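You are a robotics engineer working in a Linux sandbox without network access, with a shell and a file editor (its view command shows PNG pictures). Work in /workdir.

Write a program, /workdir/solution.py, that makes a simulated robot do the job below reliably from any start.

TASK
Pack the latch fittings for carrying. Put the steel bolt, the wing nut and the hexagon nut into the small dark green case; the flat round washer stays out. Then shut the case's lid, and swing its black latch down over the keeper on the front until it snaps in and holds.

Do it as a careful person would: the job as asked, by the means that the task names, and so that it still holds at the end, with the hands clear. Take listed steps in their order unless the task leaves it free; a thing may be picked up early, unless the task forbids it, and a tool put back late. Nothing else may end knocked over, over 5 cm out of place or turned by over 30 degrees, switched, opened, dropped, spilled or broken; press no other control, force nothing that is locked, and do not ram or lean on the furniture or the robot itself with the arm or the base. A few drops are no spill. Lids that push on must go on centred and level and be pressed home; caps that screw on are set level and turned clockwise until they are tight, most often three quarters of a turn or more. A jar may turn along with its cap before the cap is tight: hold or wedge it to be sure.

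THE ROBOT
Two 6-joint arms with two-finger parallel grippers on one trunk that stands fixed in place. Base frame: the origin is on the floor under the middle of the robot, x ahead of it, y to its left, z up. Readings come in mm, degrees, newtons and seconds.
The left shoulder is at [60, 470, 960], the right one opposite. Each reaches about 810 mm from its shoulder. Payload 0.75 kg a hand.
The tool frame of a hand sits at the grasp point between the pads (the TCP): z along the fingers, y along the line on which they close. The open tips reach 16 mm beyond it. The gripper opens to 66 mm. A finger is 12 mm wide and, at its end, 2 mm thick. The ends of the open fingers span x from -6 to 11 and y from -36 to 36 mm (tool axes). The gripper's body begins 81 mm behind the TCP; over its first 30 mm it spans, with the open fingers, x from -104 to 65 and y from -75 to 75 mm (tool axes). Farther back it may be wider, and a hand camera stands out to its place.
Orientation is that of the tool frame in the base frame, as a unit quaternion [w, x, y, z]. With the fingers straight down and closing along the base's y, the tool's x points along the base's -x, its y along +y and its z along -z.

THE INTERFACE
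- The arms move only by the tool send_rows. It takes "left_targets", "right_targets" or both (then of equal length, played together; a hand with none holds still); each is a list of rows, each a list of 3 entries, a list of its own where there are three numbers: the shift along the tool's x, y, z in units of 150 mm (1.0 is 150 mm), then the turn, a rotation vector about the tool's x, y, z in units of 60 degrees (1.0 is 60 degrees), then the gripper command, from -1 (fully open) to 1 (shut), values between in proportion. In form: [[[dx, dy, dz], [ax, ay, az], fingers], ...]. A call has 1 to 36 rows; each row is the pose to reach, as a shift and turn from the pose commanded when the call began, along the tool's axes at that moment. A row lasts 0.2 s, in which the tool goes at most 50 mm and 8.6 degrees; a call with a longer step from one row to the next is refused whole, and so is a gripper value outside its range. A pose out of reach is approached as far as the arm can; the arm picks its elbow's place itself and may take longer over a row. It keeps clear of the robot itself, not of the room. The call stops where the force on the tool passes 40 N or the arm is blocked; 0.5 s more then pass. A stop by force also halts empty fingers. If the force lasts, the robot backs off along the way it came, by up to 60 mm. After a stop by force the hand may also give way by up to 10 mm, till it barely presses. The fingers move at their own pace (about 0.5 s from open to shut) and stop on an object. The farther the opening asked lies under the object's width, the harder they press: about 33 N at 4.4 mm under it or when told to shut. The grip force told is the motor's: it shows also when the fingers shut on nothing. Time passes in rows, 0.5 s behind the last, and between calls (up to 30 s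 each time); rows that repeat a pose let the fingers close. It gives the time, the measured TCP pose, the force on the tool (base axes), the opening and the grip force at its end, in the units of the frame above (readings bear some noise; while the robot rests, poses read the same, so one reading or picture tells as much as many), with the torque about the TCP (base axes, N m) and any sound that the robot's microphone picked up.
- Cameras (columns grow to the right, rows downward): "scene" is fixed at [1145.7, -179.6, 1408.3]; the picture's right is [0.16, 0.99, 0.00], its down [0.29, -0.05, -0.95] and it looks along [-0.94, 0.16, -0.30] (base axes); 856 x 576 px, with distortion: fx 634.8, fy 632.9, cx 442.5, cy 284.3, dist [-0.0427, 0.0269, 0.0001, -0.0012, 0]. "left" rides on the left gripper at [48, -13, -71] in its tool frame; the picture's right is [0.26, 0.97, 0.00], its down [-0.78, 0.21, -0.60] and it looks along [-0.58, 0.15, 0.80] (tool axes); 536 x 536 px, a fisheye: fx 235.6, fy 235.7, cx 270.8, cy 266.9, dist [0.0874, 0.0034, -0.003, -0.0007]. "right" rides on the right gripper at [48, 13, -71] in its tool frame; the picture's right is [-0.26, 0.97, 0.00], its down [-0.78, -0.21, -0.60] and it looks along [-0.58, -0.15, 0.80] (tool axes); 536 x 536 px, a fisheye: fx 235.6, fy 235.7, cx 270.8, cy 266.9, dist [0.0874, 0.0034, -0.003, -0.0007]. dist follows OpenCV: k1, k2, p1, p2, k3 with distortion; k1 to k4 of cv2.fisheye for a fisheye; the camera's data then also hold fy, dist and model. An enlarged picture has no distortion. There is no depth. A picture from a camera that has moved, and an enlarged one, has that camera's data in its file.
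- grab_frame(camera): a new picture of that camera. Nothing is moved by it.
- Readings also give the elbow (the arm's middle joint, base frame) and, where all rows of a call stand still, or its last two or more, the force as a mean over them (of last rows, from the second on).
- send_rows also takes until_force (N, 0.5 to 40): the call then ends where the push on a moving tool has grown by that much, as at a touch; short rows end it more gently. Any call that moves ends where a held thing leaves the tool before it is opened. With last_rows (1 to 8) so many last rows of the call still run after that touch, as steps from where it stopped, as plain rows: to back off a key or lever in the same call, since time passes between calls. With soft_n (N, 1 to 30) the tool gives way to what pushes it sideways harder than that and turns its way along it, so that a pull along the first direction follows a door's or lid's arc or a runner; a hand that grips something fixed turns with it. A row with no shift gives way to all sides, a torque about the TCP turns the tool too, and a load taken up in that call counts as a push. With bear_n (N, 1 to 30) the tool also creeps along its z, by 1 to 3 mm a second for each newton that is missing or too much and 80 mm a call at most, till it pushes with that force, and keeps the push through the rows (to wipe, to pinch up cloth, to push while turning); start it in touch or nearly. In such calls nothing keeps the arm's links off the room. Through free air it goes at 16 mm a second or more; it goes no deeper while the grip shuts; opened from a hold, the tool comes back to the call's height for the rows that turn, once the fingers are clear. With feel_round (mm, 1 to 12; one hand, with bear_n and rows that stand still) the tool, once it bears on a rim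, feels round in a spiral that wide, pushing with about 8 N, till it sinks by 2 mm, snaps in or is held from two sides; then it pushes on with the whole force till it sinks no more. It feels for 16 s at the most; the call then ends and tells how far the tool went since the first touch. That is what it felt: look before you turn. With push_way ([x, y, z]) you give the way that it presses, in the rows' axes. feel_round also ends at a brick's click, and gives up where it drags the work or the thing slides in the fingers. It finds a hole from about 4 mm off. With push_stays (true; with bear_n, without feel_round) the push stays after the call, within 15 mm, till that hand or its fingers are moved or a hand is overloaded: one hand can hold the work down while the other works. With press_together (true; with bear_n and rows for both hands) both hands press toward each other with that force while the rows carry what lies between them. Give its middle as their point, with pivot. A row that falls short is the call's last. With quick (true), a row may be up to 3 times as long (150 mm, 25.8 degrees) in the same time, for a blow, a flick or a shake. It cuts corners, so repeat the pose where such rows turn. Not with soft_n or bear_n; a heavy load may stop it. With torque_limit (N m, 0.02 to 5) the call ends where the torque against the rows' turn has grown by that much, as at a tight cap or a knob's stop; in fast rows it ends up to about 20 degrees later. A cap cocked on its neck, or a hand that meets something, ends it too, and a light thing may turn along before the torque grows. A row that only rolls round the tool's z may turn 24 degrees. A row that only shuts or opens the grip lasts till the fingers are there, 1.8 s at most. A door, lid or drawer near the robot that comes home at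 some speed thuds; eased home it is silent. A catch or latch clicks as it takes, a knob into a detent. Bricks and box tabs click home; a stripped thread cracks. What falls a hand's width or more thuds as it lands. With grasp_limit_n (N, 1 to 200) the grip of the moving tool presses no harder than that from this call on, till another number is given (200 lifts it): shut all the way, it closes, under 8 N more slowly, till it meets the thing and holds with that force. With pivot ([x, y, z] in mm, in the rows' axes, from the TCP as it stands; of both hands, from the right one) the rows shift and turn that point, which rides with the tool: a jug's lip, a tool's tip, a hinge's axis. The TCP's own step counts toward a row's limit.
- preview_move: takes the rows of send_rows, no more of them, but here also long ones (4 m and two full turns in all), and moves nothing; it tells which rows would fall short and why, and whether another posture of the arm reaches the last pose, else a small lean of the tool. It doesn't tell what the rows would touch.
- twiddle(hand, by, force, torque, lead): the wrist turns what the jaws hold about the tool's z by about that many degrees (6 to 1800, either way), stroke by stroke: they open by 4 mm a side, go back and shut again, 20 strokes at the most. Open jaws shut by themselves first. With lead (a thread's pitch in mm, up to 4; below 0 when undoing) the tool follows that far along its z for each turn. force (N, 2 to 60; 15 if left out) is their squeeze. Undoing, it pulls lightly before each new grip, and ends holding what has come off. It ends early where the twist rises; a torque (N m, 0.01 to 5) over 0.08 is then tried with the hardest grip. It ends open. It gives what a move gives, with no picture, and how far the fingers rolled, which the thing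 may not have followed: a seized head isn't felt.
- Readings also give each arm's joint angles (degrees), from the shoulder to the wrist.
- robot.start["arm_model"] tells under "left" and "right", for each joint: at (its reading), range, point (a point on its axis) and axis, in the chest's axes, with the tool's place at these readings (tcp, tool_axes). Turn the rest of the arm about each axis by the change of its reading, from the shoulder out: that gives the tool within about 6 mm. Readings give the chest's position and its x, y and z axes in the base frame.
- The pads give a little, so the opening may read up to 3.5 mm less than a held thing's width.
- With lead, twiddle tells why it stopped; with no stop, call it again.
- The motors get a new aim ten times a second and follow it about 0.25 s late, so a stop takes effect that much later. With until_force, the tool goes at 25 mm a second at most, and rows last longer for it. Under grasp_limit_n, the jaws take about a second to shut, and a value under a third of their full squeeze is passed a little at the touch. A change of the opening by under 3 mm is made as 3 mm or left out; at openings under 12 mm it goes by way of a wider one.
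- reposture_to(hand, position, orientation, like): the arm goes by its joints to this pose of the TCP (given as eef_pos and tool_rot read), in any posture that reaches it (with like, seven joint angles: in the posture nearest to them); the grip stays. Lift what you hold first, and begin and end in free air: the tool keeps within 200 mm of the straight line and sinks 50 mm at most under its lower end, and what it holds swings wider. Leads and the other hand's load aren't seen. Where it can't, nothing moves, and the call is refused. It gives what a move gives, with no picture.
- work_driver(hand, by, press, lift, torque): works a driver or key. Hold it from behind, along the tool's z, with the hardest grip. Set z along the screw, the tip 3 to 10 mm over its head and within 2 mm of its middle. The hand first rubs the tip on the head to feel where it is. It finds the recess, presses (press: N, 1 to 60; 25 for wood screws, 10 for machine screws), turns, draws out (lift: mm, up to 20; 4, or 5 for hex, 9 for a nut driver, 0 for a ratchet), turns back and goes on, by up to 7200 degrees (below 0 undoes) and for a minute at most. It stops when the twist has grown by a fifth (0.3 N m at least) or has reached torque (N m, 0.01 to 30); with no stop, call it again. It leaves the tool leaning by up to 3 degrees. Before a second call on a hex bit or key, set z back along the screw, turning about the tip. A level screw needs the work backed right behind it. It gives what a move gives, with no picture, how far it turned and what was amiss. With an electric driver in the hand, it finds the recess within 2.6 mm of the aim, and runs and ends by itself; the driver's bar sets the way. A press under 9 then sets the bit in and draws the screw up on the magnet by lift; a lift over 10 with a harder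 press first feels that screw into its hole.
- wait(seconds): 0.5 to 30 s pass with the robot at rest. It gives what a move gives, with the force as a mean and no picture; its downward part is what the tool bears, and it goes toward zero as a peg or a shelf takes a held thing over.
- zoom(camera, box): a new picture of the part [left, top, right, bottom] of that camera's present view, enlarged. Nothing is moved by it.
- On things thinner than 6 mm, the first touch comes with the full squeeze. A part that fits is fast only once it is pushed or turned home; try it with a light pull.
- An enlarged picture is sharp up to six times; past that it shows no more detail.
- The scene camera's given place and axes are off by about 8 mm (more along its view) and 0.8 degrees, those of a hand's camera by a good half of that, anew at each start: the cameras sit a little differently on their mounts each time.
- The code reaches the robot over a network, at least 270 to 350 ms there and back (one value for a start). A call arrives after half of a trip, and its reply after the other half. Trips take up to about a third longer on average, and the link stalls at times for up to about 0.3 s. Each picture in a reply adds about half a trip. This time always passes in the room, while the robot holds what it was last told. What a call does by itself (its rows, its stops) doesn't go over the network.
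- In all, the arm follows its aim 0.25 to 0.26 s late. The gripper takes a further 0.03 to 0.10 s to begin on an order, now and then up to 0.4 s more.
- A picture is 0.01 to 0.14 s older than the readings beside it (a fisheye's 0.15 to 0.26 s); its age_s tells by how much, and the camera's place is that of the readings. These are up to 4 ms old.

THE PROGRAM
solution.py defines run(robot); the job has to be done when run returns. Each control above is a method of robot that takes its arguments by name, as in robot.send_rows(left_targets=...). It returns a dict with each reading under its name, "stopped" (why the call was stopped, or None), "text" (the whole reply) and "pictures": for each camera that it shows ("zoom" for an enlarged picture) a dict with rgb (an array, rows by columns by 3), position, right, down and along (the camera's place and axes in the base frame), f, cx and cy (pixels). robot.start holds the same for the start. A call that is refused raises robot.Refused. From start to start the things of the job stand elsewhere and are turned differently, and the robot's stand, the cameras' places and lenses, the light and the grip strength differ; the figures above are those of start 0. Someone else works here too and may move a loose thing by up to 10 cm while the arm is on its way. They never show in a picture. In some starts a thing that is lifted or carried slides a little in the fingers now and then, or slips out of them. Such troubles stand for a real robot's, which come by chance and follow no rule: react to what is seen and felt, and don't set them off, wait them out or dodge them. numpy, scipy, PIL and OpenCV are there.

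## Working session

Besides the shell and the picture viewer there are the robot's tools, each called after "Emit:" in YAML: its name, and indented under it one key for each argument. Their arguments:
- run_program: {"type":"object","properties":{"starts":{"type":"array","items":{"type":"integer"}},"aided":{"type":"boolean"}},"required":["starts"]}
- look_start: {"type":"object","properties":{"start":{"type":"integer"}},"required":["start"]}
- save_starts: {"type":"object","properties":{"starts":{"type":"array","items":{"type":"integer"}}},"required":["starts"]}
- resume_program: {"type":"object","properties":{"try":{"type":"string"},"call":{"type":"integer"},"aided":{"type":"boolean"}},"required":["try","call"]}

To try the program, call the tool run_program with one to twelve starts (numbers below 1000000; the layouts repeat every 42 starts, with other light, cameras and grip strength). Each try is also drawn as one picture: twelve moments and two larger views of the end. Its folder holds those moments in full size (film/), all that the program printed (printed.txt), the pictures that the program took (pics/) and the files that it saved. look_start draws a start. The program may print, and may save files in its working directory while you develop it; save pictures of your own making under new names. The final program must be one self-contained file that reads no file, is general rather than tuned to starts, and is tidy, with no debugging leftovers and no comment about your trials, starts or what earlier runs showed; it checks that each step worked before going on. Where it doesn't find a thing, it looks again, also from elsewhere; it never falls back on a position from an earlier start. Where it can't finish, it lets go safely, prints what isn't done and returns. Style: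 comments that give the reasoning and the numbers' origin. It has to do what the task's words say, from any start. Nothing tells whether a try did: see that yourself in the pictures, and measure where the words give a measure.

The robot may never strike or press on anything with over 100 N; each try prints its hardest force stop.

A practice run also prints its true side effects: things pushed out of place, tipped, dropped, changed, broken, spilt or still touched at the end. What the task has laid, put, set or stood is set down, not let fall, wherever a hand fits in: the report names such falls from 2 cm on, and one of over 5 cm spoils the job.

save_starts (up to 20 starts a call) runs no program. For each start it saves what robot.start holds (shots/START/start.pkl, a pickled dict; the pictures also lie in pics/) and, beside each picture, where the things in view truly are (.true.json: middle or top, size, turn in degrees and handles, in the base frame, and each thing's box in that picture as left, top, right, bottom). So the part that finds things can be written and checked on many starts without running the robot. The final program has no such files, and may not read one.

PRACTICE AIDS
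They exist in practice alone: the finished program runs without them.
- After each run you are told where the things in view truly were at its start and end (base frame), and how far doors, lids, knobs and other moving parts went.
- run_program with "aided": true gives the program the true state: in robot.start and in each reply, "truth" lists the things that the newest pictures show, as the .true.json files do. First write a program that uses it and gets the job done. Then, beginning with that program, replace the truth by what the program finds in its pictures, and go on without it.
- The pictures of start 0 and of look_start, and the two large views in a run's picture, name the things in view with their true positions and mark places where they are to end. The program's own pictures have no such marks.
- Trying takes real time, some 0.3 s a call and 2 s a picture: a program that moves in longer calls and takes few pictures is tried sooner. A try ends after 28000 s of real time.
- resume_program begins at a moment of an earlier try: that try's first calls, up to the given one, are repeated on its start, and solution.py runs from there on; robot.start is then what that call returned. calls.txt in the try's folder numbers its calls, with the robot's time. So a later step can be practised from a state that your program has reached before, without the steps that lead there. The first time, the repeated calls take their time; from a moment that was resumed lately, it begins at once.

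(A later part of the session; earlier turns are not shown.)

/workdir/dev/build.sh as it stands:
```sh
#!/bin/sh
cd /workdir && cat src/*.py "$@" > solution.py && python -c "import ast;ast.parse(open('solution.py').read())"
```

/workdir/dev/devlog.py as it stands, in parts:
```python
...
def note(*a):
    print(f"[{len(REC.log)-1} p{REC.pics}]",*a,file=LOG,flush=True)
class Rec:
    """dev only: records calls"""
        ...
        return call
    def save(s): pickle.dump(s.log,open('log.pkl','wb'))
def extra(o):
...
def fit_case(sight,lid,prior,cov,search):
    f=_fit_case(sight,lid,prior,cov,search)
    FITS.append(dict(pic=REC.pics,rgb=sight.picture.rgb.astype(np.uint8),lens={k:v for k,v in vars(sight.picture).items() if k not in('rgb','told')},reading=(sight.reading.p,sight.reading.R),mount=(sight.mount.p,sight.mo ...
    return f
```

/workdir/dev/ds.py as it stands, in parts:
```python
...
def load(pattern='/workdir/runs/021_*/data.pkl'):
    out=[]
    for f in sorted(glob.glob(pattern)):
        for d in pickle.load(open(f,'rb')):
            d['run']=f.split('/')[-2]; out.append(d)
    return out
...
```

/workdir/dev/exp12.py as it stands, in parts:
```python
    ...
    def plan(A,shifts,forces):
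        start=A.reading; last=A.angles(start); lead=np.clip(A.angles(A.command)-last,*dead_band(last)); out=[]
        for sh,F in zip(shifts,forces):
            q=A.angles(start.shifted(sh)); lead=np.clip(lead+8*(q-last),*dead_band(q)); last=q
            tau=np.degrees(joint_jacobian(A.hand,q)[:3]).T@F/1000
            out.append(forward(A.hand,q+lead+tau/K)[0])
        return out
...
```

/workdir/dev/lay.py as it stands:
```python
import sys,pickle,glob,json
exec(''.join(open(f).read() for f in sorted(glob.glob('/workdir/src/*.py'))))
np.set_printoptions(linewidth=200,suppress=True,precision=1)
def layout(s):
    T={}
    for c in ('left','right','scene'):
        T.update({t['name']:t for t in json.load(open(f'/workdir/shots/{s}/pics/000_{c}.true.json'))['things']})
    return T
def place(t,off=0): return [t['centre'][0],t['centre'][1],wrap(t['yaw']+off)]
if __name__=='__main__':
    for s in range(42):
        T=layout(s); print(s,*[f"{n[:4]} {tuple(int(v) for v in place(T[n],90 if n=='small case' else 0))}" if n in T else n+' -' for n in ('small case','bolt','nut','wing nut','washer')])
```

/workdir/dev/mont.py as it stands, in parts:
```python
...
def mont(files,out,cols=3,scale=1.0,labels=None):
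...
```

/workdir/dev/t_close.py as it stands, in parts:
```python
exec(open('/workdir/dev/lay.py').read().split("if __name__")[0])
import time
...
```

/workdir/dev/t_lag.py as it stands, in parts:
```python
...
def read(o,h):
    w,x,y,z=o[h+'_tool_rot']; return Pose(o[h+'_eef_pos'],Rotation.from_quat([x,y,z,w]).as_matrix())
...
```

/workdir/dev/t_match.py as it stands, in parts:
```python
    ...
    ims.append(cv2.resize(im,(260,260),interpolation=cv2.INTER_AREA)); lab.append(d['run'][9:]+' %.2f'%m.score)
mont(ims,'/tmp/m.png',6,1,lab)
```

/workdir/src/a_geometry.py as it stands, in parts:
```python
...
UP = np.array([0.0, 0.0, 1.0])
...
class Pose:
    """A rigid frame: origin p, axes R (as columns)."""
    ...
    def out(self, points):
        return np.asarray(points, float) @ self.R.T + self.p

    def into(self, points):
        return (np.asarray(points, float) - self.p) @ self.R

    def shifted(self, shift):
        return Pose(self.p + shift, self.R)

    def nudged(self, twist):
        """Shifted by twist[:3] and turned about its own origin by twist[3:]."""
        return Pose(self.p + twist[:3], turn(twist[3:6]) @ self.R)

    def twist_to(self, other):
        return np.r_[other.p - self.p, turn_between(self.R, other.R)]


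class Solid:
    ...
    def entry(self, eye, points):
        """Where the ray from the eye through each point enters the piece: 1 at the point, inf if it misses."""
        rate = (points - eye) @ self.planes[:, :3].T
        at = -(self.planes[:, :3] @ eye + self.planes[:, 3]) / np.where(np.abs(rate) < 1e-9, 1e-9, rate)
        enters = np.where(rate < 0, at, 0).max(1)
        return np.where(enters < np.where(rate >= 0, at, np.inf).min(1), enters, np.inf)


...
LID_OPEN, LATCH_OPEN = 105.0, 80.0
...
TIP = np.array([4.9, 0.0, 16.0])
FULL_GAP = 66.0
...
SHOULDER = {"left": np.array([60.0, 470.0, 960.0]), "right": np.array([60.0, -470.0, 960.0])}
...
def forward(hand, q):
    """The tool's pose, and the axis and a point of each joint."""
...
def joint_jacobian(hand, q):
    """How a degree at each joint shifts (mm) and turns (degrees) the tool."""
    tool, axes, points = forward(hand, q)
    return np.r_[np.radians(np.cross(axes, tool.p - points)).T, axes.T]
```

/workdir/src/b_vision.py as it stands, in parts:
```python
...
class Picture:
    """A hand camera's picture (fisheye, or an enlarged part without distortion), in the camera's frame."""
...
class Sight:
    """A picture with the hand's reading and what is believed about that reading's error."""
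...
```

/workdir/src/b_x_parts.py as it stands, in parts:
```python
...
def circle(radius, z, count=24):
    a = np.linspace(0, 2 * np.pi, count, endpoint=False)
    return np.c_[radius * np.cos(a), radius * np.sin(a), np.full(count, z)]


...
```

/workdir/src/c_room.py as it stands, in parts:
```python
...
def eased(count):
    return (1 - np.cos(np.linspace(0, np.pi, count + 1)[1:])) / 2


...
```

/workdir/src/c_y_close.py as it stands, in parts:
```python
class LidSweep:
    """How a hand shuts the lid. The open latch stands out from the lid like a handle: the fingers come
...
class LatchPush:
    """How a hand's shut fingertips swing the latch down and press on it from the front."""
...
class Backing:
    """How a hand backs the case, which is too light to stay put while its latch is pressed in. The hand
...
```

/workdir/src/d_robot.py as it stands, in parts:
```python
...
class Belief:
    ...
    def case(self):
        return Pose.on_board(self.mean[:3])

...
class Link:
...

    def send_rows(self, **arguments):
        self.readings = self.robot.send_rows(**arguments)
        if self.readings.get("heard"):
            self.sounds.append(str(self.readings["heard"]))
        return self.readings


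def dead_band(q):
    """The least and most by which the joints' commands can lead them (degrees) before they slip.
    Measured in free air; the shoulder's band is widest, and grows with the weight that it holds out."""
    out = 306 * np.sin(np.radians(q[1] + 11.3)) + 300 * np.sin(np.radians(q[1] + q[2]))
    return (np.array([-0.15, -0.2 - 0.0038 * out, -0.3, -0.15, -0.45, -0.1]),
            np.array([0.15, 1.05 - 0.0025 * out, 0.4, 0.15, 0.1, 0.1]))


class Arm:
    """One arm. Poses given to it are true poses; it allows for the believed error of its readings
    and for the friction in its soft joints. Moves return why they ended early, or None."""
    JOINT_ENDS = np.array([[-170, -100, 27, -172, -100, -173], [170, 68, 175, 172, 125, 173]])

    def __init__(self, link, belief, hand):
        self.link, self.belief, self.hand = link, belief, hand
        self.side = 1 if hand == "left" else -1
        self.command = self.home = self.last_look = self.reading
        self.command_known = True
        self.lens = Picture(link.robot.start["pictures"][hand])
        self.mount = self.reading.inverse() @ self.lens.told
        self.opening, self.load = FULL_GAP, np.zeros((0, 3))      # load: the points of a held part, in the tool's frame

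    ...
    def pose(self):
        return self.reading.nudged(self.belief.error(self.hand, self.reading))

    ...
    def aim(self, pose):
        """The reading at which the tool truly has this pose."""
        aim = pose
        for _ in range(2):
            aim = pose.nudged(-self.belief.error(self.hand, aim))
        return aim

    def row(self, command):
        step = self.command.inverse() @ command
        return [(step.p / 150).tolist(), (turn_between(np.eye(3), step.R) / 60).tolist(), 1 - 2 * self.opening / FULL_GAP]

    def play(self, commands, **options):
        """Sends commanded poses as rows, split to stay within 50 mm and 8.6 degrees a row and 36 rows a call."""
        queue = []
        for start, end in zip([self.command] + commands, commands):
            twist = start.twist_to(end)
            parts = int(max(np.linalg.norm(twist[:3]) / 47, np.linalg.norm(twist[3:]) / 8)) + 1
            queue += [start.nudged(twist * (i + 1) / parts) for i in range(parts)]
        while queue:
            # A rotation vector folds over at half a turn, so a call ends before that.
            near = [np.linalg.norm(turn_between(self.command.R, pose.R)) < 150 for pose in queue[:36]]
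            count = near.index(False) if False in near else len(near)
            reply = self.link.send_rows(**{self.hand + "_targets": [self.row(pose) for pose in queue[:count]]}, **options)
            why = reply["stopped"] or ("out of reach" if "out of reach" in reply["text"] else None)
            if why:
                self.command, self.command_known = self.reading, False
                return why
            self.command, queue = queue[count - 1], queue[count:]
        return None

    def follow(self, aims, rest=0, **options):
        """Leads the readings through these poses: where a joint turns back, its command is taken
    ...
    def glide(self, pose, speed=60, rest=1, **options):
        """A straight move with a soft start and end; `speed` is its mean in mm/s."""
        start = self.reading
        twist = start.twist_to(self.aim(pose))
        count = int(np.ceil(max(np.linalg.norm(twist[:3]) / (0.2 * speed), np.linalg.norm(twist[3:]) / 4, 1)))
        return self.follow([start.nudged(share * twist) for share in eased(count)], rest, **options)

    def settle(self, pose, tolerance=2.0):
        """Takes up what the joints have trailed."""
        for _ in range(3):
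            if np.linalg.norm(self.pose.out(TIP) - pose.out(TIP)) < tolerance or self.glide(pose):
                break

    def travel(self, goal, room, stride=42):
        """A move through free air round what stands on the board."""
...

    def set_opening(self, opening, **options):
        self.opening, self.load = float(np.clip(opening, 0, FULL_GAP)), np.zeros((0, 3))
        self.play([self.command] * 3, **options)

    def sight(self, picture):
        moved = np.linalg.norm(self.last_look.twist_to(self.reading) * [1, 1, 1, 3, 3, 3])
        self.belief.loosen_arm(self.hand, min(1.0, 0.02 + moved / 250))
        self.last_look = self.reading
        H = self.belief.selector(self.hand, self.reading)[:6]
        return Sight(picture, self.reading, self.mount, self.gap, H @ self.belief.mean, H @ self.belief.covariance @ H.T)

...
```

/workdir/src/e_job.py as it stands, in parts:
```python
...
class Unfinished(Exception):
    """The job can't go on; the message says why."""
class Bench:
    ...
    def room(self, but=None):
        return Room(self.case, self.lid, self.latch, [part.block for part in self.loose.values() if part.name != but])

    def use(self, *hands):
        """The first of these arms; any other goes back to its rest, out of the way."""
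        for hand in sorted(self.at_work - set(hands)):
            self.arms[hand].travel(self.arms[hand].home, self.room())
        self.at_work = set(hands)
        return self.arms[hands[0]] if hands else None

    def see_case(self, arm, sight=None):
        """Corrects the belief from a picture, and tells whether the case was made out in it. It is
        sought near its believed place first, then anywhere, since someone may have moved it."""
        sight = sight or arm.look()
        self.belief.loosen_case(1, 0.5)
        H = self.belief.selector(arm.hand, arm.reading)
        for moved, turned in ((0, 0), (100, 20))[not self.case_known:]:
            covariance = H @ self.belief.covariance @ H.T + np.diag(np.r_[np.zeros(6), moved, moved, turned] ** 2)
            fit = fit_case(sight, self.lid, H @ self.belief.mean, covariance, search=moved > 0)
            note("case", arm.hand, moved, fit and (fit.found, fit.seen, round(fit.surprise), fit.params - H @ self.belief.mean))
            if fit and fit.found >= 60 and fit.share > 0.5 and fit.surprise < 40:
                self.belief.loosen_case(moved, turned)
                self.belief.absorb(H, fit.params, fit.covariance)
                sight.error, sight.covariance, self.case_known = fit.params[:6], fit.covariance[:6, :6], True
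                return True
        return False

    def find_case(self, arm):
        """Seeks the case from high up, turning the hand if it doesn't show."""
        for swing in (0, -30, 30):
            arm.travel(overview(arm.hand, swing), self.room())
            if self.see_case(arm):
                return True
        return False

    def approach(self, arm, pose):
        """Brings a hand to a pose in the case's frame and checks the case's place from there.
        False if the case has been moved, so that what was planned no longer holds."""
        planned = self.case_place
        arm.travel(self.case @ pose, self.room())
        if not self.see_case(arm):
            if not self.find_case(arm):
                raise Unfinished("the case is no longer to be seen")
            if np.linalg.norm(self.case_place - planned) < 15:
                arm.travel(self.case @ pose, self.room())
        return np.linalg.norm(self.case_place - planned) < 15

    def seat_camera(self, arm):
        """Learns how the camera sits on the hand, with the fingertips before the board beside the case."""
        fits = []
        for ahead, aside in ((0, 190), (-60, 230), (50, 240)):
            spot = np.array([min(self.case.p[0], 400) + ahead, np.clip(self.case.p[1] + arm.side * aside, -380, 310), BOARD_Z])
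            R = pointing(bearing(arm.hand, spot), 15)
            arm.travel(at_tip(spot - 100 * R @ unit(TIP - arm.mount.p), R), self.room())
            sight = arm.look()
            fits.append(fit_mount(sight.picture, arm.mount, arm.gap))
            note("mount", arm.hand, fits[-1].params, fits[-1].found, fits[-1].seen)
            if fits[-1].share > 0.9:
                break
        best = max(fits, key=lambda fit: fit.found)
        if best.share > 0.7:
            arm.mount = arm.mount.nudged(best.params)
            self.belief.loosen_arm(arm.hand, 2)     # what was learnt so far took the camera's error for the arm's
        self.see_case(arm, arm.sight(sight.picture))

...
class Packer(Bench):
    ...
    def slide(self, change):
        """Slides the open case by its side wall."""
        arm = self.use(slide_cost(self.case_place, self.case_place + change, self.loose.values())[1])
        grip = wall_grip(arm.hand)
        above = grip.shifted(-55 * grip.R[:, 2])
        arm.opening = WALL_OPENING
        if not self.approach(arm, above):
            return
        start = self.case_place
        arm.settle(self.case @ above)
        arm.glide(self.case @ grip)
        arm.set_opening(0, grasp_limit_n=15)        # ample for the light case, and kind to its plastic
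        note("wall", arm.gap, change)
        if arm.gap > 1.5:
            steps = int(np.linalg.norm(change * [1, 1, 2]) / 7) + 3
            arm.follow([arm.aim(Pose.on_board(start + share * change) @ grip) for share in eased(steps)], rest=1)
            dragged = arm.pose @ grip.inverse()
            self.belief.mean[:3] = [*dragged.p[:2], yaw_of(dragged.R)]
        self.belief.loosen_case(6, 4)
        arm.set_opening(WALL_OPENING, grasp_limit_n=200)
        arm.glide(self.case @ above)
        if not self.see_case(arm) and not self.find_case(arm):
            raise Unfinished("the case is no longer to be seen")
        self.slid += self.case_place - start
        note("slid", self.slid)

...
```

```bash
cd /workdir && python - <<'E'
import re
p='src/e_job.py'; s=open(p).read()
s=s.replace('''    def see_case(self, arm, sight=None):
        """Corrects the belief from a picture, and tells whether the case was made out in it. It is
        sought near its believed place first, then anywhere, since someone may have moved it."""''','''    def see_case(self, arm, sight=None, lids=()):
        """Corrects the belief from a picture, and tells whether the case was made out in it. It is
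        sought near its believed place first, then anywhere, since someone may have moved it.
        Of the angles in `lids`, the one that fits best is taken as the lid's."""''')
s=s.replace('''            fit = fit_case(sight, self.lid, H @ self.belief.mean, covariance, search=moved > 0)
            note("case", arm.hand, moved, fit and (fit.found, fit.seen, round(fit.surprise), fit.params - H @ self.belief.mean))
''','''            fits = {lid: fit_case(sight, lid, H @ self.belief.mean, covariance, search=moved > 0) for lid in lids or [self.lid]}
            lid, fit = max(fits.items(), key=lambda entry: entry[1].found if entry[1] else 0)
            note("case", arm.hand, moved, [(k, f.found, f.seen) for k, f in fits.items() if f], fit and (round(fit.surprise), fit.params - H @ self.belief.mean))
''')
s=s.replace('''                sight.error, sight.covariance, self.case_known = fit.params[:6], fit.covariance[:6, :6], True
''','''                sight.error, sight.covariance = fit.params[:6], fit.covariance[:6, :6]
                self.case_known, self.lid = True, lid
''')
s=s.replace('''    def find_case(self, arm):''','''    def find_case(self, arm, lids=()):''')
s=s.replace('''            if self.see_case(arm):
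                return True
        return False
''','''            if self.see_case(arm, lids=lids):
                return True
        return False

    def check_case(self, arm, lids=()):
        """A look at the case from where the hand is, else from high up."""
        if not self.see_case(arm, lids=lids) and not self.find_case(arm, lids):
            raise Unfinished("the case is no longer to be seen")
''')
s=s.replace('''        planned = self.case_place
        arm.travel(self.case @ pose, self.room())
        if not self.see_case(arm):
            if not self.find_case(arm):
                raise Unfinished("the case is no longer to be seen")
            if np.linalg.norm(self.case_place - planned) < 15:
                arm.travel(self.case @ pose, self.room())
        return np.linalg.norm(self.case_place - planned) < 15
''','''        planned = self.case_place
        arm.travel(self.case @ pose, self.room())
        self.check_case(arm)
        if np.linalg.norm(self.case_place - planned) > 15:
            return False
        if np.linalg.norm(arm.pose.p - self.case.out(pose.p)) > 30:
            arm.travel(self.case @ pose, self.room())
        return True
''')
s=s.replace('''        if not self.see_case(arm) and not self.find_case(arm):
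            raise Unfinished("the case is no longer to be seen")
        self.slid +=''','''        self.check_case(arm)
        self.slid +=''')
s=s.replace('((0, 190), (-60, 230), (50, 240))','((-60, 230), (0, 190), (50, 240))')
open(p,'w').write(s)

p='src/d_robot.py'; s=open(p).read()
s=s.replace('''    def set_opening(self''','''    def pressing(self, shifts, forces):
        """Commands that carry the tool by these shifts while its joints, as springs, press with these forces."""
        start, commands = self.reading, []
        last = self.angles(start)
        lead = np.clip(self.angles(self.command) - last, *dead_band(last))
        for shift, force in zip(shifts, forces):
            q = self.angles(start.shifted(shift))
            lead = np.clip(lead + 8 * (q - last), *dead_band(q))
            torques = np.degrees(joint_jacobian(self.hand, q)[:3]).T @ force / 1000
            commands.append(forward(self.hand, q + lead + torques / self.STIFFNESS)[0])
            last = q
        return commands

    def set_opening(self''')
s=s.replace('''[170, 68, 175, 172, 125, 173]])
''','''[170, 68, 175, 172, 125, 173]])
    STIFFNESS = np.array([2.8, 2.8, 4, 1.5, 2, 1])      # N m for each degree by which a command leads its joint
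''')
s=s.replace('''            reply = self.link.send_rows(**{self.hand + "_targets": [self.row(pose) for pose in queue[:count]]}, **options)
            why = reply["stopped"] or ("out of reach" if "out of reach" in reply["text"] else None)
            if why:
                self.command, self.command_known = self.reading, False
                return why
            self.command, queue = queue[count - 1], queue[count:]
''','''            if why := self.link.send({self: queue[:count]}, **options):
                return why
            queue = queue[count:]
''')
s=s.replace('''    def send_rows(self, **arguments):
        self.readings = self.robot.send_rows(**arguments)
        if self.readings.get("heard"):
            self.sounds.append(str(self.readings["heard"]))
        return self.readings
''','''    def send(self, commands, **options):
        """One call that plays commanded poses, given by arm. Tells why it ended early, or None."""
        rows = {arm.hand + "_targets": [arm.row(pose) for pose in poses] for arm, poses in commands.items()}
        self.readings = self.robot.send_rows(**rows, **options)
        if self.readings.get("heard"):
            self.sounds.append(str(self.readings["heard"]))
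        why = self.readings["stopped"] or ("out of reach" if "out of reach" in self.readings["text"] else None)
        for arm, poses in commands.items():     # after a stop the robot holds about where it has got to
            arm.command, arm.command_known = (arm.reading, False) if why else (poses[-1], arm.command_known)
        return why
''')
open(p,'w').write(s)
E
cat > src/f_close.py <<'E'


class Closer(Packer):
    """Shuts the case and latches it."""

    @property
    def latched(self):
        return any("click" in sound for sound in self.link.sounds)

    def shut_lid(self):
        for _ in range(4):
            sweep = min((LidSweep(hand, self.case) for hand in SHOULDER), key=lambda sweep: sweep.cost)
            note("sweep", sweep.hand, round(sweep.cost, 1), round(sweep.free), round(sweep.slack), sweep.values)
            if sweep.possible:
                self.sweep_lid(sweep)
            if self.lid == 0:
                return
        raise Unfinished("the lid would not shut")

    def sweep_lid(self, sweep):
        arm = self.use(sweep.hand)
        arm.opening = FULL_GAP
        if not self.approach(arm, sweep.pose(LID_OPEN, 70)):
            return
        arm.glide(self.case @ sweep.pose(LID_OPEN))
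        arm.settle(self.case @ sweep.pose(LID_OPEN))
        arm.set_opening(sweep.OPENING)
        # The last degrees go slowly, so that the lid comes home without a thud.
        angles = np.r_[np.arange(LID_OPEN - 2, 14, -3), np.arange(14, -4.5, -1)]
        arm.follow([arm.aim(self.case @ sweep.pose(lid)) for lid in angles], rest=1)
        arm.glide(self.case @ sweep.pose(angles[-1], 80), 50)
        self.check_case(arm, lids=(0, LID_OPEN))       # by its weight the lid rests at one end or the other

    def latch_lid(self):
        self.link.sounds.clear()
        for _ in range(4):
            plans = [(Backing(hand, self.case), LatchPush(other, self.case))
                     for hand, other in (("left", "right"), ("right", "left"))]
            backing, push = min(plans, key=lambda plan: plan[0].cost + plan[1].cost)
            note("latch", backing.hand, [(round(p.cost, 1), round(p.free), round(p.slack)) for p in (backing, push)])
            if backing.possible and push.possible:
                self.snap(backing, push)
            if self.latched:
                return
        raise Unfinished("the latch did not snap in")

    def snap(self, backing, push):
        """One hand backs the case while the other swings the latch down and presses it in."""
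        backer, pusher = self.use(backing.hand), self.arms[push.hand]
        backer.opening = FULL_GAP
        if not self.approach(backer, backing.pose(12, 110)):
            return
        backer.glide(self.case @ backing.pose(12))
        backer.settle(self.case @ backing.pose(5))
        self.use(backing.hand, push.hand)
        pusher.opening = 0
        if self.approach(pusher, push.pose(LATCH_OPEN, 15).shifted([-50, 0, 15])):
            pusher.glide(self.case @ push.pose(LATCH_OPEN, 12))
            pusher.settle(self.case @ push.pose(LATCH_OPEN, 12))
            # The latch swings freely until its hook meets the keeper, at 6 degrees.
            pusher.follow([pusher.aim(self.case @ push.pose(latch)) for latch in np.arange(LATCH_OPEN, 7, -4)], rest=1)
            self.latch = 0
            self.squeeze(pusher, backer)
            pusher.glide(pusher.pose.shifted(self.case.R @ [-45, 0, 10]))
        backer.glide(backer.pose.shifted(12 * self.case.R[:, 0]))
        backer.glide(backer.pose.shifted(self.case.R @ [0, 60 * backer.side, 40]))
        self.use()

    def squeeze(self, pusher, backer):
        """Presses from both sides, a newton more with each row, until the latch clicks. Meanwhile both
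        hands creep toward the pusher's side, which keeps the joints' friction in a known direction."""
        inward, aside = self.case.R[:, 0], self.case.R[:, 1] * pusher.side
        forces = np.r_[np.zeros(4), np.arange(1, 37)]
        shifts = np.outer(0.45 * np.arange(1, len(forces) + 1), aside)
        ramps = {pusher: pusher.pressing(shifts, np.outer(forces + 2, inward)),
                 backer: backer.pressing(shifts, np.outer(0.9 * forces, -inward - 0.2 * UP))}
        for done in range(0, len(forces), 4):
            if self.latched:
                break
            why = self.link.send({arm: ramp[done:done + 4] for arm, ramp in ramps.items()})
            note("  squeeze", forces[done + 3], *[(self.case.into(a.pose.out(TIP)).round(), np.round(self.link.readings[a.hand + "_ft_force"])) for a in ramps], REC.state())
            if why:
                return
        # Both let up together, or the one left pressing would shove the case away.
        slack = {arm: arm.command.twist_to(arm.pressing([np.zeros(3)], [np.zeros(3)])[0]) for arm in ramps}
        self.link.send({arm: [arm.command.nudged(share * twist) for share in eased(6)] for arm, twist in slack.items()})
        note("  released", *[(self.case.into(a.pose.out(TIP)).round(), np.round(self.link.readings[a.hand + "_ft_force"])) for a in ramps], REC.state())
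E
python - <<'E'
p='/workdir/dev/devlog.py'; s=open(p).read()
s=s.replace('''    def save(s)''','''    def state(s):
        T={t['name']:t for t in s.log[-1][2].get('truth') or []}
        c=T.get('small case')
        return f"{c and c['centre']} {c and c['yaw']} t{c and c['tilt']} lid {T.get('small case lid',{}).get('now')} latch {T.get('small case latch',{}).get('now')}" if T else ''
    def save(s)''')
open(p,'w').write(s)
E
cat > dev/exp15.py <<'E'
def run(robot):
    robot=Rec(robot); job=Closer(robot); t=time.time()
    try:
        for hand in ('right','left'):
            arm=job.use(hand); job.find_case(arm); job.seat_camera(arm)
        job.shut_lid(); note(robot.state()); job.latch_lid()
    except Exception: note(traceback.format_exc()); print('EXC')
    print('latched',job.link.sounds,len(robot.log),robot.pics,round(time.time()-t)); robot.save(); pickle.dump(FITS,open('fits.pkl','wb'))
E
dev/build.sh dev/devlog.py dev/exp15.py
```

```text
(no output)
```

Emit:
run_program:
  starts: [0,38]
  aided: true

```text
start 0: the program ran to its end; ended at 205 s after 71 calls; force stops 0; side effects: bit case was pushed out of place; picture: runs/023_start0/film.png
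truly, at the start (base frame, mm): bolt middle [360.0, 289.0, 930.0], turned 89.0 degrees; small case middle [405.0, 66.0, 958.0], turned -84.0 degrees; wing nut middle [292.0, -53.0, 931.0], turned 144.0 degrees; nut middle [473.0, 324.0, 925.0], turned 71.0 degrees; small case lid middle [507.0, 77.0, 1054.0], turned to 105.0 degrees (shut 0.0, open 105.0); small case latch middle [526.0, 79.0, 1139.0], turned to 80.0 degrees (shut 0.0, open 80.0); glue spreader middle [575.0, 655.0, 1021.0], turned -65.0 degrees; used sanding disc middle [535.0, 505.0, 851.0], turned -90.0 degrees; grinder pad middle [535.0, 505.0, 844.0], turned to 0.0 degrees (shut 0.0, open 360.0); cut-off glue bottle middle [575.0, 655.0, 885.0], turned -90.0 degrees
truly, at the end (base frame, mm): bolt middle [360.0, 289.0, 930.0], turned 89.0 degrees; small case middle [437.0, -64.0, 958.0], turned -93.0 degrees; wing nut middle [292.0, -53.0, 931.0], turned 144.0 degrees; nut middle [473.0, 324.0, 925.0], turned 71.0 degrees; small case lid middle [442.0, -64.0, 1015.0], turned to -0.0 degrees (shut 0.0, open 105.0); small case latch middle [369.0, -61.0, 987.0], turned to -0.0 degrees (shut 0.0, open 80.0); glue spreader middle [575.0, 655.0, 1021.0], turned -65.0 degrees; used sanding disc middle [535.0, 505.0, 851.0], turned -90.0 degrees; grinder pad middle [535.0, 505.0, 844.0], turned to 0.0 degrees (shut 0.0, open 360.0); cut-off glue bottle middle [575.0, 655.0, 885.0], turned -90.0 degrees
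truly, parts that move: small case lid turns from 0 (shut) to 105 (open) degrees: 105 at the start, -0 to 105 on the way, -0 at the end; small case latch turns from 0 (shut) to 80 (open) degrees: 80 at the start, -0 to 80 on the way, -0 at the end; grinder pad turns from 0 (shut) to 360 (open) degrees: 0 at the start, 0 to 0 on the way, 0 at the end
latched ['click'] 72 11 363

start 38: the program ran to its end; ended at 76 s after 25 calls; force stops 0; side effects: none; picture: runs/023_start38/film.png
truly, at the start (base frame, mm): bolt middle [326.0, 214.0, 930.0], turned -55.0 degrees; small case middle [492.0, 83.0, 958.0], turned -99.0 degrees; wing nut middle [324.0, -182.0, 931.0], turned 8.0 degrees; nut middle [443.0, 307.0, 925.0], turned 125.0 degrees; small case lid middle [594.0, 66.0, 1054.0], turned to 105.0 degrees (shut 0.0, open 105.0); small case latch middle [612.0, 63.0, 1139.0], turned to 80.0 degrees (shut 0.0, open 80.0); glue spreader middle [575.0, 655.0, 1021.0], turned -65.0 degrees; used sanding disc middle [535.0, 505.0, 851.0], turned -90.0 degrees; grinder pad middle [535.0, 505.0, 844.0], turned to 0.0 degrees (shut 0.0, open 360.0); cut-off glue bottle middle [575.0, 655.0, 885.0], turned -90.0 degrees
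truly, at the end (base frame, mm): bolt middle [326.0, 214.0, 930.0], turned -55.0 degrees; small case middle [515.0, 73.0, 958.0], turned -113.0 degrees; wing nut middle [324.0, -182.0, 931.0], turned 8.0 degrees; nut middle [443.0, 307.0, 925.0], turned 125.0 degrees; small case lid middle [519.0, 71.0, 1015.0], turned to -0.0 degrees (shut 0.0, open 105.0); small case latch middle [440.0, 105.0, 1002.0], turned to 57.6 degrees (shut 0.0, open 80.0); laminated sleeve middle [483.0, 77.0, 835.0], turned -86.0 degrees; used sanding disc middle [535.0, 505.0, 851.0], turned -90.0 degrees; grinder pad middle [535.0, 505.0, 844.0], turned to 0.0 degrees (shut 0.0, open 360.0); washer middle [500.0, -110.0, 922.0], turned -90.0 degrees; angle grinder middle [656.0, 505.0, 786.0], turned -180.0 degrees
truly, parts that move: small case lid turns from 0 (shut) to 105 (open) degrees: 105 at the start, -0 to 105 on the way, -0 at the end; small case latch turns from 0 (shut) to 80 (open) degrees: 80 at the start, 57.6 to 80 on the way, 57.6 at the end; grinder pad turns from 0 (shut) to 360 (open) degrees: 0 at the start, 0 to 0 on the way, 0 at the end
EXC
latched [] 26 8 134
```

```bash
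cd /workdir && for s in 0 38; do cut -c1-230 runs/023_start$s/notes.txt; echo; done
```

```text
[2 p1] case right 100 [(105.0, 107, 166)] (3, array([ -6.6,  -4.7,   5.8,  -1. ,   1.6,  -0.1, -64.8,  66.5,   2.4]))
[4 p2] mount right [ 4.1  2.6  4.9 -0.1 -0.5  0.1] 174 182
[4 p2] case right 0 [(105.0, 268, 330)] (13, array([-4.5,  5.8,  0.3,  0.2, -1.9, -2.1, 28.4, -0.4, -1.6]))
[7 p3] case left 0 [(105.0, 332, 365)] (4, array([ -2.8,   7.5,   3.4,   1. ,   0.2,  -1.7, -18.7,  -0.1,   2.8]))
[9 p4] mount left [ 4.8 -1.  -0.8 -0.2 -0.2  0. ] 170 182
[9 p4] case left 0 [(105.0, 90, 96)] (2, array([ 1.6, -1.8,  0. ,  0.9, -0.3,  0.1, -0.9,  2.1,  0.4]))
[9 p4] sweep left 0.5 30 13 [ 14.4   6.2 -23.4   0.2]
[12 p5] case left 0 [(105.0, 203, 283)] (5, array([-3.1, -6. , -8.9,  0.6,  2.6,  0. ,  3.3, -0.2,  0.8]))
[18 p6] case left 0 [(0, 98, 156), (105.0, 76, 230)] (4, array([-3.9,  5. , -4.2,  0.8,  0.4,  0.8, -0.4, -1. ,  0.8]))
[18 p6] [405.0, 66.0, 958.0] -84.0 t0 lid -0.0 latch 54.1
[18 p6] latch left [(0.0, 40, 6), (0.0, 56, 12)]
[20 p7] case left 0 [(0, 190, 287)] (2, array([ 1.1, -0.6, -2.3, -0.1, -0.8,  0.2,  0.2, -0.4,  0. ]))
[25 p8] case right 0 [(0, 132, 240)] (8, array([-3.9,  8.9,  2.4,  1.4, -0.3,  0.9,  2.4, -2.6,  0.3]))
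[30 p8]   squeeze 0.0 (array([-74.,  -3.,  47.]), array([ 3., 25., -2.])) (array([58., -5., 84.]), array([-21.,  10.,  -0.])) [386.0, -18.0, 958.0] -87.0 t0 lid -0.0 latch 54.0
[31 p8]   squeeze 4.0 (array([-68.,  -7.,  45.]), array([ 3., 21., -4.])) (array([55., -9., 81.]), array([-10.,   5.,   0.])) [391.0, -23.0, 958.0] -88.0 t0 lid -0.0 latch 54.0
[32 p8]   squeeze 8.0 (array([-62., -14.,  46.]), array([ 4., 26., -2.])) (array([ 49., -14.,  80.]), array([-19.,   9.,  -1.])) [396.0, -30.0, 958.0] -88.0 t0 lid -0.0 latch 54.0
[33 p8]   squeeze 12.0 (array([-56., -19.,  47.]), array([ 4., 23., -5.])) (array([ 43., -18.,  78.]), array([-10.,   5.,   0.])) [401.0, -35.0, 958.0] -89.0 t0 lid -0.0 latch 53.9
[34 p8]   squeeze 16.0 (array([-50., -25.,  48.]), array([ 5., 25., -4.])) (array([ 37., -22.,  77.]), array([-17.,   8.,  -0.])) [407.0, -41.0, 958.0] -90.0 t0 lid -0.0 latch 53.9
[35 p8]   squeeze 20.0 (array([-45., -30.,  48.]), array([ 4., 24., -3.])) (array([ 30., -26.,  75.]), array([-12.,   6.,   0.])) [411.0, -47.0, 958.0] -91.0 t0 lid -0.0 latch 53.9
[36 p8]   squeeze 24.0 (array([-39., -36.,  50.]), array([ 4., 15., -4.])) (array([ 25., -30.,  74.]), array([-20.,  12.,  -1.])) [416.0, -53.0, 958.0] -92.0 t0 lid -0.0 latch 53.9
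[37 p8]   squeeze 28.0 (array([-33., -42.,  51.]), array([ 5., 24., -4.])) (array([ 20., -34.,  73.]), array([-14.,   9.,  -0.])) [421.0, -59.0, 958.0] -92.0 t0 lid -0.0 latch 53.9
[38 p8]   squeeze 32.0 (array([-27., -47.,  52.]), array([ 5., 24., -3.])) (array([ 14., -39.,  71.]), array([-14.,   8.,   0.])) [426.0, -65.0, 958.0] -93.0 t0 lid -0.0 latch 53.8
[39 p8]   squeeze 36.0 (array([-22., -54.,  53.]), array([ 5., 22., -3.])) (array([  7., -43.,  69.]), array([-16.,  10.,  -1.])) [431.0, -72.0, 958.0] -94.0 t0 lid -0.0 latch 53.8
[40 p8]   released (array([-22., -54.,  53.]), array([ 0.,  7., -4.])) (array([  7., -43.,  69.]), array([-19.,  12.,  -1.])) [431.0, -72.0, 958.0] -94.0 t0 lid -0.0 latch 53.8
[45 p8] latch left [(0.0, 40, 6), (0.0, 57, 12)]
[47 p9]    TRUE small case [405.0, 66.0, 958.0] -> [431.0, -72.0, 958.0] -94.0 0
[47 p9] case left 0 [(0, 25, 288)] (44, array([-1.3, -0.5, -2.7,  0.2,  0.5,  0. ,  5.9, -1.9, -0.5]))
[47 p9] case left 100 [(0, 183, 251)] (3, array([   0.1,    0.1,   -0.1,   -0.2,    0.1,    0. ,   26.1, -139.6,   -9.8]))
[47 p9] latch right [(0.0, 42, 6), (0.0, 43, 12)]
[50 p10] case right 0 [(0, 201, 270)] (14, array([ 7.8, -7.3, -9. ,  1.3, -1.9, -1.1,  4.5,  3.1,  0.7]))
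[55 p11] case left 0 [(0, 155, 234)] (2, array([-2.6, -4. ,  0.3, -0.4,  0.1, -0.5,  1.1, -0.3, -0.2]))
[58 p11]   squeeze 0.0 (array([-75.,   2.,  44.]), array([  3., -25.,  -2.])) (array([58.,  2., 86.]), array([-19.,  -9.,  -0.])) [436.0, -72.0, 958.0] -94.0 t0 lid -0.0 latch 5.7
[59 p11]   squeeze 4.0 (array([-74.,   4.,  44.]), array([  0., -24.,  -2.])) (array([59.,  4., 85.]), array([ 0., -4.,  4.])) [437.0, -72.0, 958.0] -93.0 t0 lid -0.0 latch 5.3
[60 p11]   squeeze 8.0 (array([-73.,   6.,  47.]), array([ -5., -10.,  -4.])) (array([59.,  5., 85.]), array([-3., -7.,  3.])) [437.0, -72.0, 958.0] -93.0 t0 lid -0.0 latch 5.0
[61 p11]   squeeze 12.0 (array([-72.,   9.,  47.]), array([ -6., -23.,  -2.])) (array([59.,  6., 85.]), array([-14., -14.,   2.])) [438.0, -71.0, 958.0] -93.0 t0 lid -0.0 latch 4.6
[62 p11]   squeeze 16.0 (array([-71.,  10.,  49.]), array([-11., -23.,  -2.])) (array([59.,  7., 84.]), array([ -4., -11.,   4.])) [438.0, -70.0, 958.0] -92.0 t0 lid -0.0 latch 4.3
[63 p11]   squeeze 20.0 (array([-70.,  12.,  49.]), array([-12., -20.,  -1.])) (array([59., 10., 84.]), array([-10., -14.,   2.])) [439.0, -68.0, 958.0] -92.0 t0 lid -0.0 latch 4.0
[64 p11]   squeeze 24.0 (array([-70.,  15.,  50.]), array([-16., -23.,  -1.])) (array([59., 11., 84.]), array([  0., -13.,   5.])) [439.0, -67.0, 958.0] -92.0 t0 lid -0.0 latch 3.8
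[65 p11]    REPLY None ['heard: click']
[65 p11]   squeeze 28.0 (array([-70.,  17.,  49.]), array([-18., -23.,  -2.])) (array([57., 13., 84.]), array([ 12., -10.,   7.])) [437.0, -64.0, 958.0] -92.0 t0 lid -0.0 latch 0.3
[66 p11]   released (array([-71.,  17.,  47.]), array([-3.,  4., -7.])) (array([57., 13., 82.]), array([-8., -2.,  0.])) [437.0, -64.0, 958.0] -93.0 t0 lid -0.0 latch 0.2

[2 p1] case right 100 [(105.0, 257, 291)] (1, array([  2.7,  -2.7,   1.1,  -1. ,  -1.4,   0.7,  74.9,  71. , -14.4]))
[4 p2] mount right [-0.9  0.5  1.7  0.1 -0.3 -0.3] 179 182
[4 p2] case right 0 [(105.0, 291, 356)] (1, array([  0.1,   2.7,  -1.3,   0.3,   0.7,   1. , -11.8,   6.6,   1.5]))
[7 p3] case left 0 [(105.0, 299, 370)] (4, array([  6.1,  10.3,  -1.7,   2.9,  -1.5,  -0.8, -20. ,   6.7,   2.8]))
[9 p4] mount left [ 0.4 -3.5  7.   0.1 -0.3 -0.2] 173 182
[9 p4] case left 0 [(105.0, 228, 244)] (1, array([-0.6,  1.2,  2.6,  1. , -0.1,  0.2,  0.4,  0.9,  0.1]))
[9 p4] sweep left 0.7 37 13 [ 15.    6.9 -17.2  35.3]
[12 p5] case left 0 [(105.0, 346, 403)] (6, array([-7.5, -6.8, -3.9, -1.5,  0.8, -0.4, -0.5,  4.1,  0.9]))
[19 p5]    REPLY None ['heard: thud']
[21 p6] case left 0 [(0, 91, 161), (105.0, 75, 237)] (4, array([-2. ,  1.2, -2.3,  0.6,  0.8, -0.4,  0.7,  0.5,  0.5]))
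[21 p6] [492.0, 81.0, 958.0] -100.0 t0 lid -0.0 latch 57.7
[21 p6] latch left [(2.1, 22, 5), (0.3, 38, 11)]
[23 p7]    TRUE small case [492.0, 81.0, 958.0] -> [515.0, 73.0, 958.0] -113.0 0
[23 p7] case left 0 [(0, 69, 165)] (42, array([-18.3,   3. ,  -1.3,   0.9,   0.2,  -1.7,   3.2,  -4.1,  -1.6]))
[23 p7] case left 100 [(0, 136, 267)] (2, array([-0.1,  0.4, -1.7,  0.3,  0. , -0.1, 43.5,  0.9, 21.3]))
[23 p7] latch left [(0.1, 39, 6), (0.0, 40, 12)]
[25 p8] case left 0 [(0, 53, 113)] (14, array([ 2. ,  0.7,  1.1,  0.3, -0.7,  0.4, -2.9, -2.6,  0.1]))
[25 p8] Traceback (most recent call last):
  File "solution.py", line 1712, in run
    job.shut_lid(); note(robot.state()); job.latch_lid()
                                         ~~~~~~~~~~~~~^^
  File "solution.py", line 1624, in latch_lid
    self.snap(backing, push)
    ~~~~~~~~~^^^^^^^^^^^^^^^
  File "solution.py", line 1633, in snap
    if not self.approach(backer, backing.pose(12, 110)):
           ~~~~~~~~~~~~~^^^^^^^^^^^^^^^^^^^^^^^^^^^^^^^
  File "solution.py", line 1357, in approach
    self.check_case(arm)
    ~~~~~~~~~~~~~~~^^^^^
  File "solution.py", line 1349, in check_case
    if not self.see_case(arm, lids=lids) and not self.find_case(arm, lids):
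           ~~~~~~~~~~~~~^^^^^^^^^^^^^^^^
  File "solution.py", line 1328, in see_case
    fits = {lid: fit_case(sight, lid, H @ self.belief.mean, covariance, search=moved > 0) for lid in lids or [self.lid]}
                 ~~~~~~~~^^^^^^^^^^^^^^^^^^^^^^^^^^^^^^^^^^^^^^^^^^^^^^^^^^^^^^^^^^^^^^^^
  File "solution.py", line 1704, in fit_case
    f=_fit_case(sight,lid,prior,cov,search)
  File "solution.py", line 451, in fit_case
    starts = [place for i in patches for place in case_starts(
                                                  ~~~~~~~~~~~^
        sight, green, solids, sight.board_points(middles[i], RIM_Z)[:2] - [30, 0], np.arange(-40, 41, 8), 130)]
        ^^^^^^^^^^^^^^^^^^^^^^^^^^^^^^^^^^^^^^^^^^^^^^^^^^^^^^^^^^^^^^^^^^^^^^^^^^^^^^^^^^^^^^^^^^^^^^^^^^^^^^
  File "solution.py", line 428, in case_starts
    score = ((sample(soft, inside) - sample(soft, outside)) * sight.picture.shows(inside)).sum(1)
              ~~~~~~^^^^^^^^^^^^^^
  File "solution.py", line 288, in sample
    rows = pixels.reshape(-1, pixels.shape[-2], 2)
ValueError: cannot reshape array of size 0 into shape (0,2)
```

View /workdir/runs/023_start0/film.png

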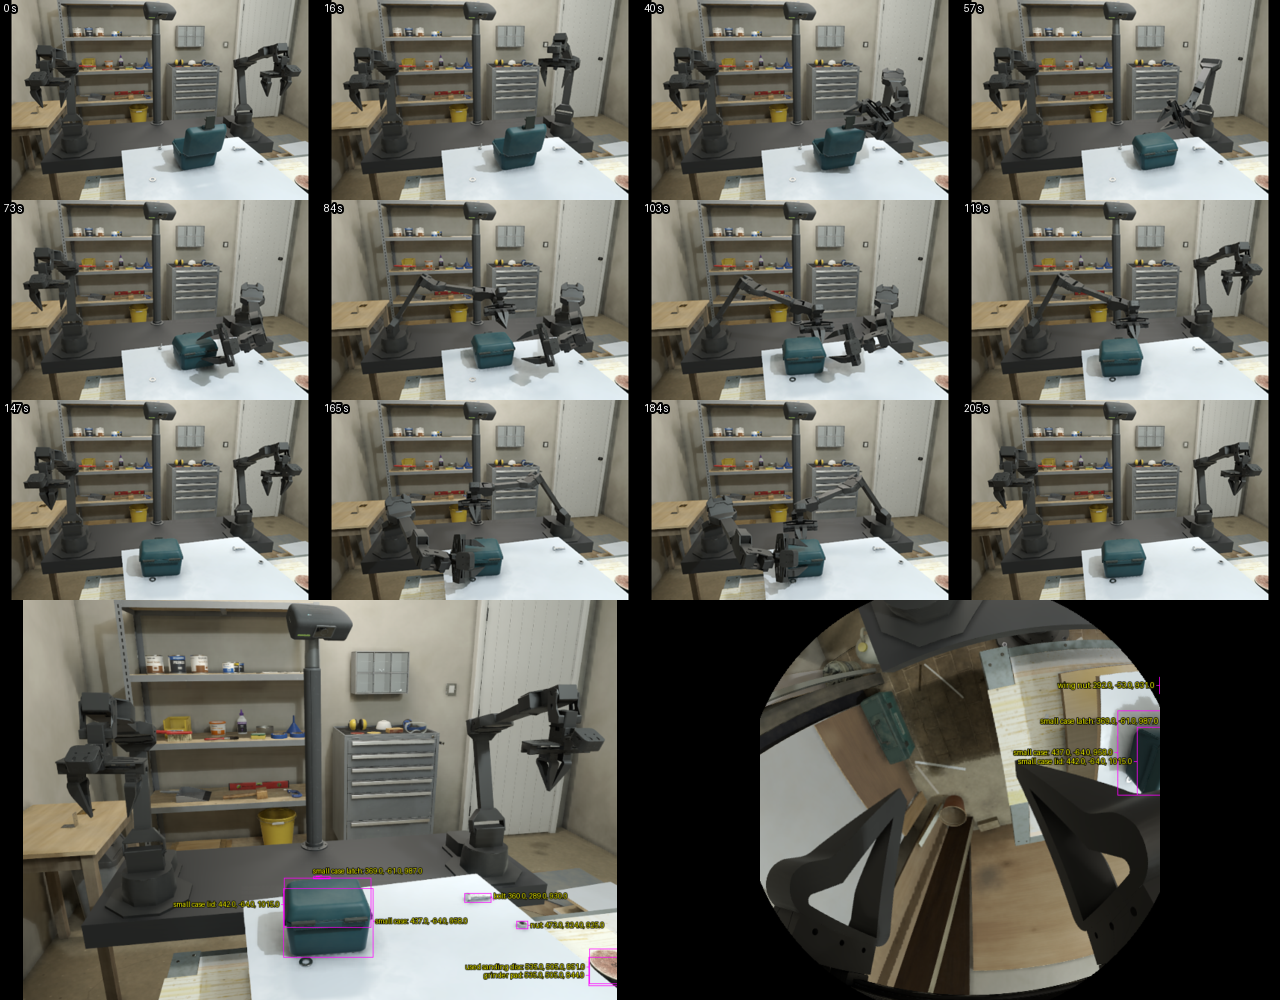

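```bash
cd /workdir && cat > dev/show_fits.py <<'E'
exec(open('/workdir/dev/lay.py').read().split("if __name__")[0])
sys.path.insert(0,'/workdir/dev'); from mont import mont
def sight_of(F):
    P=Picture.__new__(Picture); vars(P).update(F['lens']); P.rgb=F['rgb'].astype(np.float32)
    return Sight(P,Pose(*F['reading']),Pose(*F['mount']),F['gap'],F['error'],F['cov'][:6,:6])
def draw(F,scale=1.0):
    s=sight_of(F); f=fit_case(s,F['lid'],F['prior'],F['cov'],F['search'])
    im=(255*(F['rgb'][...,::-1]/255.)**0.7).astype(np.uint8).copy()
    if f and f.found:
        for p,o in zip(f.pixels,f.on_edge): cv2.circle(im,tuple(int(v) for v in p),1,(0,255,0) if o else (0,0,255),-1)
        cv2.putText(im,f"p{F['pic']} lid{F['lid']:.0f} {f.found}/{f.seen}",(5,530),0,0.6,(0,255,255),2)
    return im
if __name__=='__main__':
    ims=[]
    for a in sys.argv[1:]:
        d,pics=a.split(':'); Fs=pickle.load(open(f'/workdir/runs/{d}/fits.pkl','rb'))
        for p in pics.split(','): ims.append(draw(next(F for F in Fs if F['pic']==int(p))))
    mont(ims,'/tmp/m.png',cols=3)
E
python dev/show_fits.py 023_start0:6,7,8 023_start38:6,7,8; cat runs/023_start0/calls.txt | sed -n 20,36p | cut -c1-160
```

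```text
20 67.1 s grab_frame
21 70.1 s send_rows
22 71.4 s send_rows
23 72.6 s send_rows
24 79.0 s send_rows
25 79.3 s grab_frame
26 81.9 s send_rows
27 83.2 s send_rows
28 84.5 s send_rows
29 89.4 s send_rows
30 91.1 s send_rows
31 92.7 s send_rows
32 94.4 s send_rows
33 96.1 s send_rows
34 97.8 s send_rows
35 99.4 s send_rows
36 101.1 s send_rows
```

View /tmp/m.png

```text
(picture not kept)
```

```bash
cd /workdir && python - <<'E'
import pickle,numpy as np
for d,rng in (('023_start0',range(18,32)),('023_start38',range(12,26))):
    L=pickle.load(open(f'runs/{d}/log.pkl','rb'))
    print(d)
    for i in rng:
        n,kw,o=L[i]; T={t['name']:t for t in o.get('truth') or []}; c=T.get('small case')
        print(i,n,[(k[0],len(v)) for k,v in kw.items() if 'targets' in k],o['clock'],np.round(o['left_eef_pos']),np.round(o['left_ft_force']),np.round(o['right_eef_pos']),np.round(o['right_ft_force']),c and (c['centre'],c['yaw']),T.get('small case lid',{}).get('now'),T.get('small case latch',{}).get('now'),o.get('heard'))
E
ls runs/023_start0/film
```

```text
023_start0
00_0s.png
01_16s.png
02_40s.png
03_57s.png
04_73s.png
05_84s.png
06_103s.png
07_119s.png
08_147s.png
09_165s.png
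10_184s.png
11_205s.pngTraceback (most recent call last):
  File "<stdin>", line 7, in <module>
KeyError: 'clock'
```

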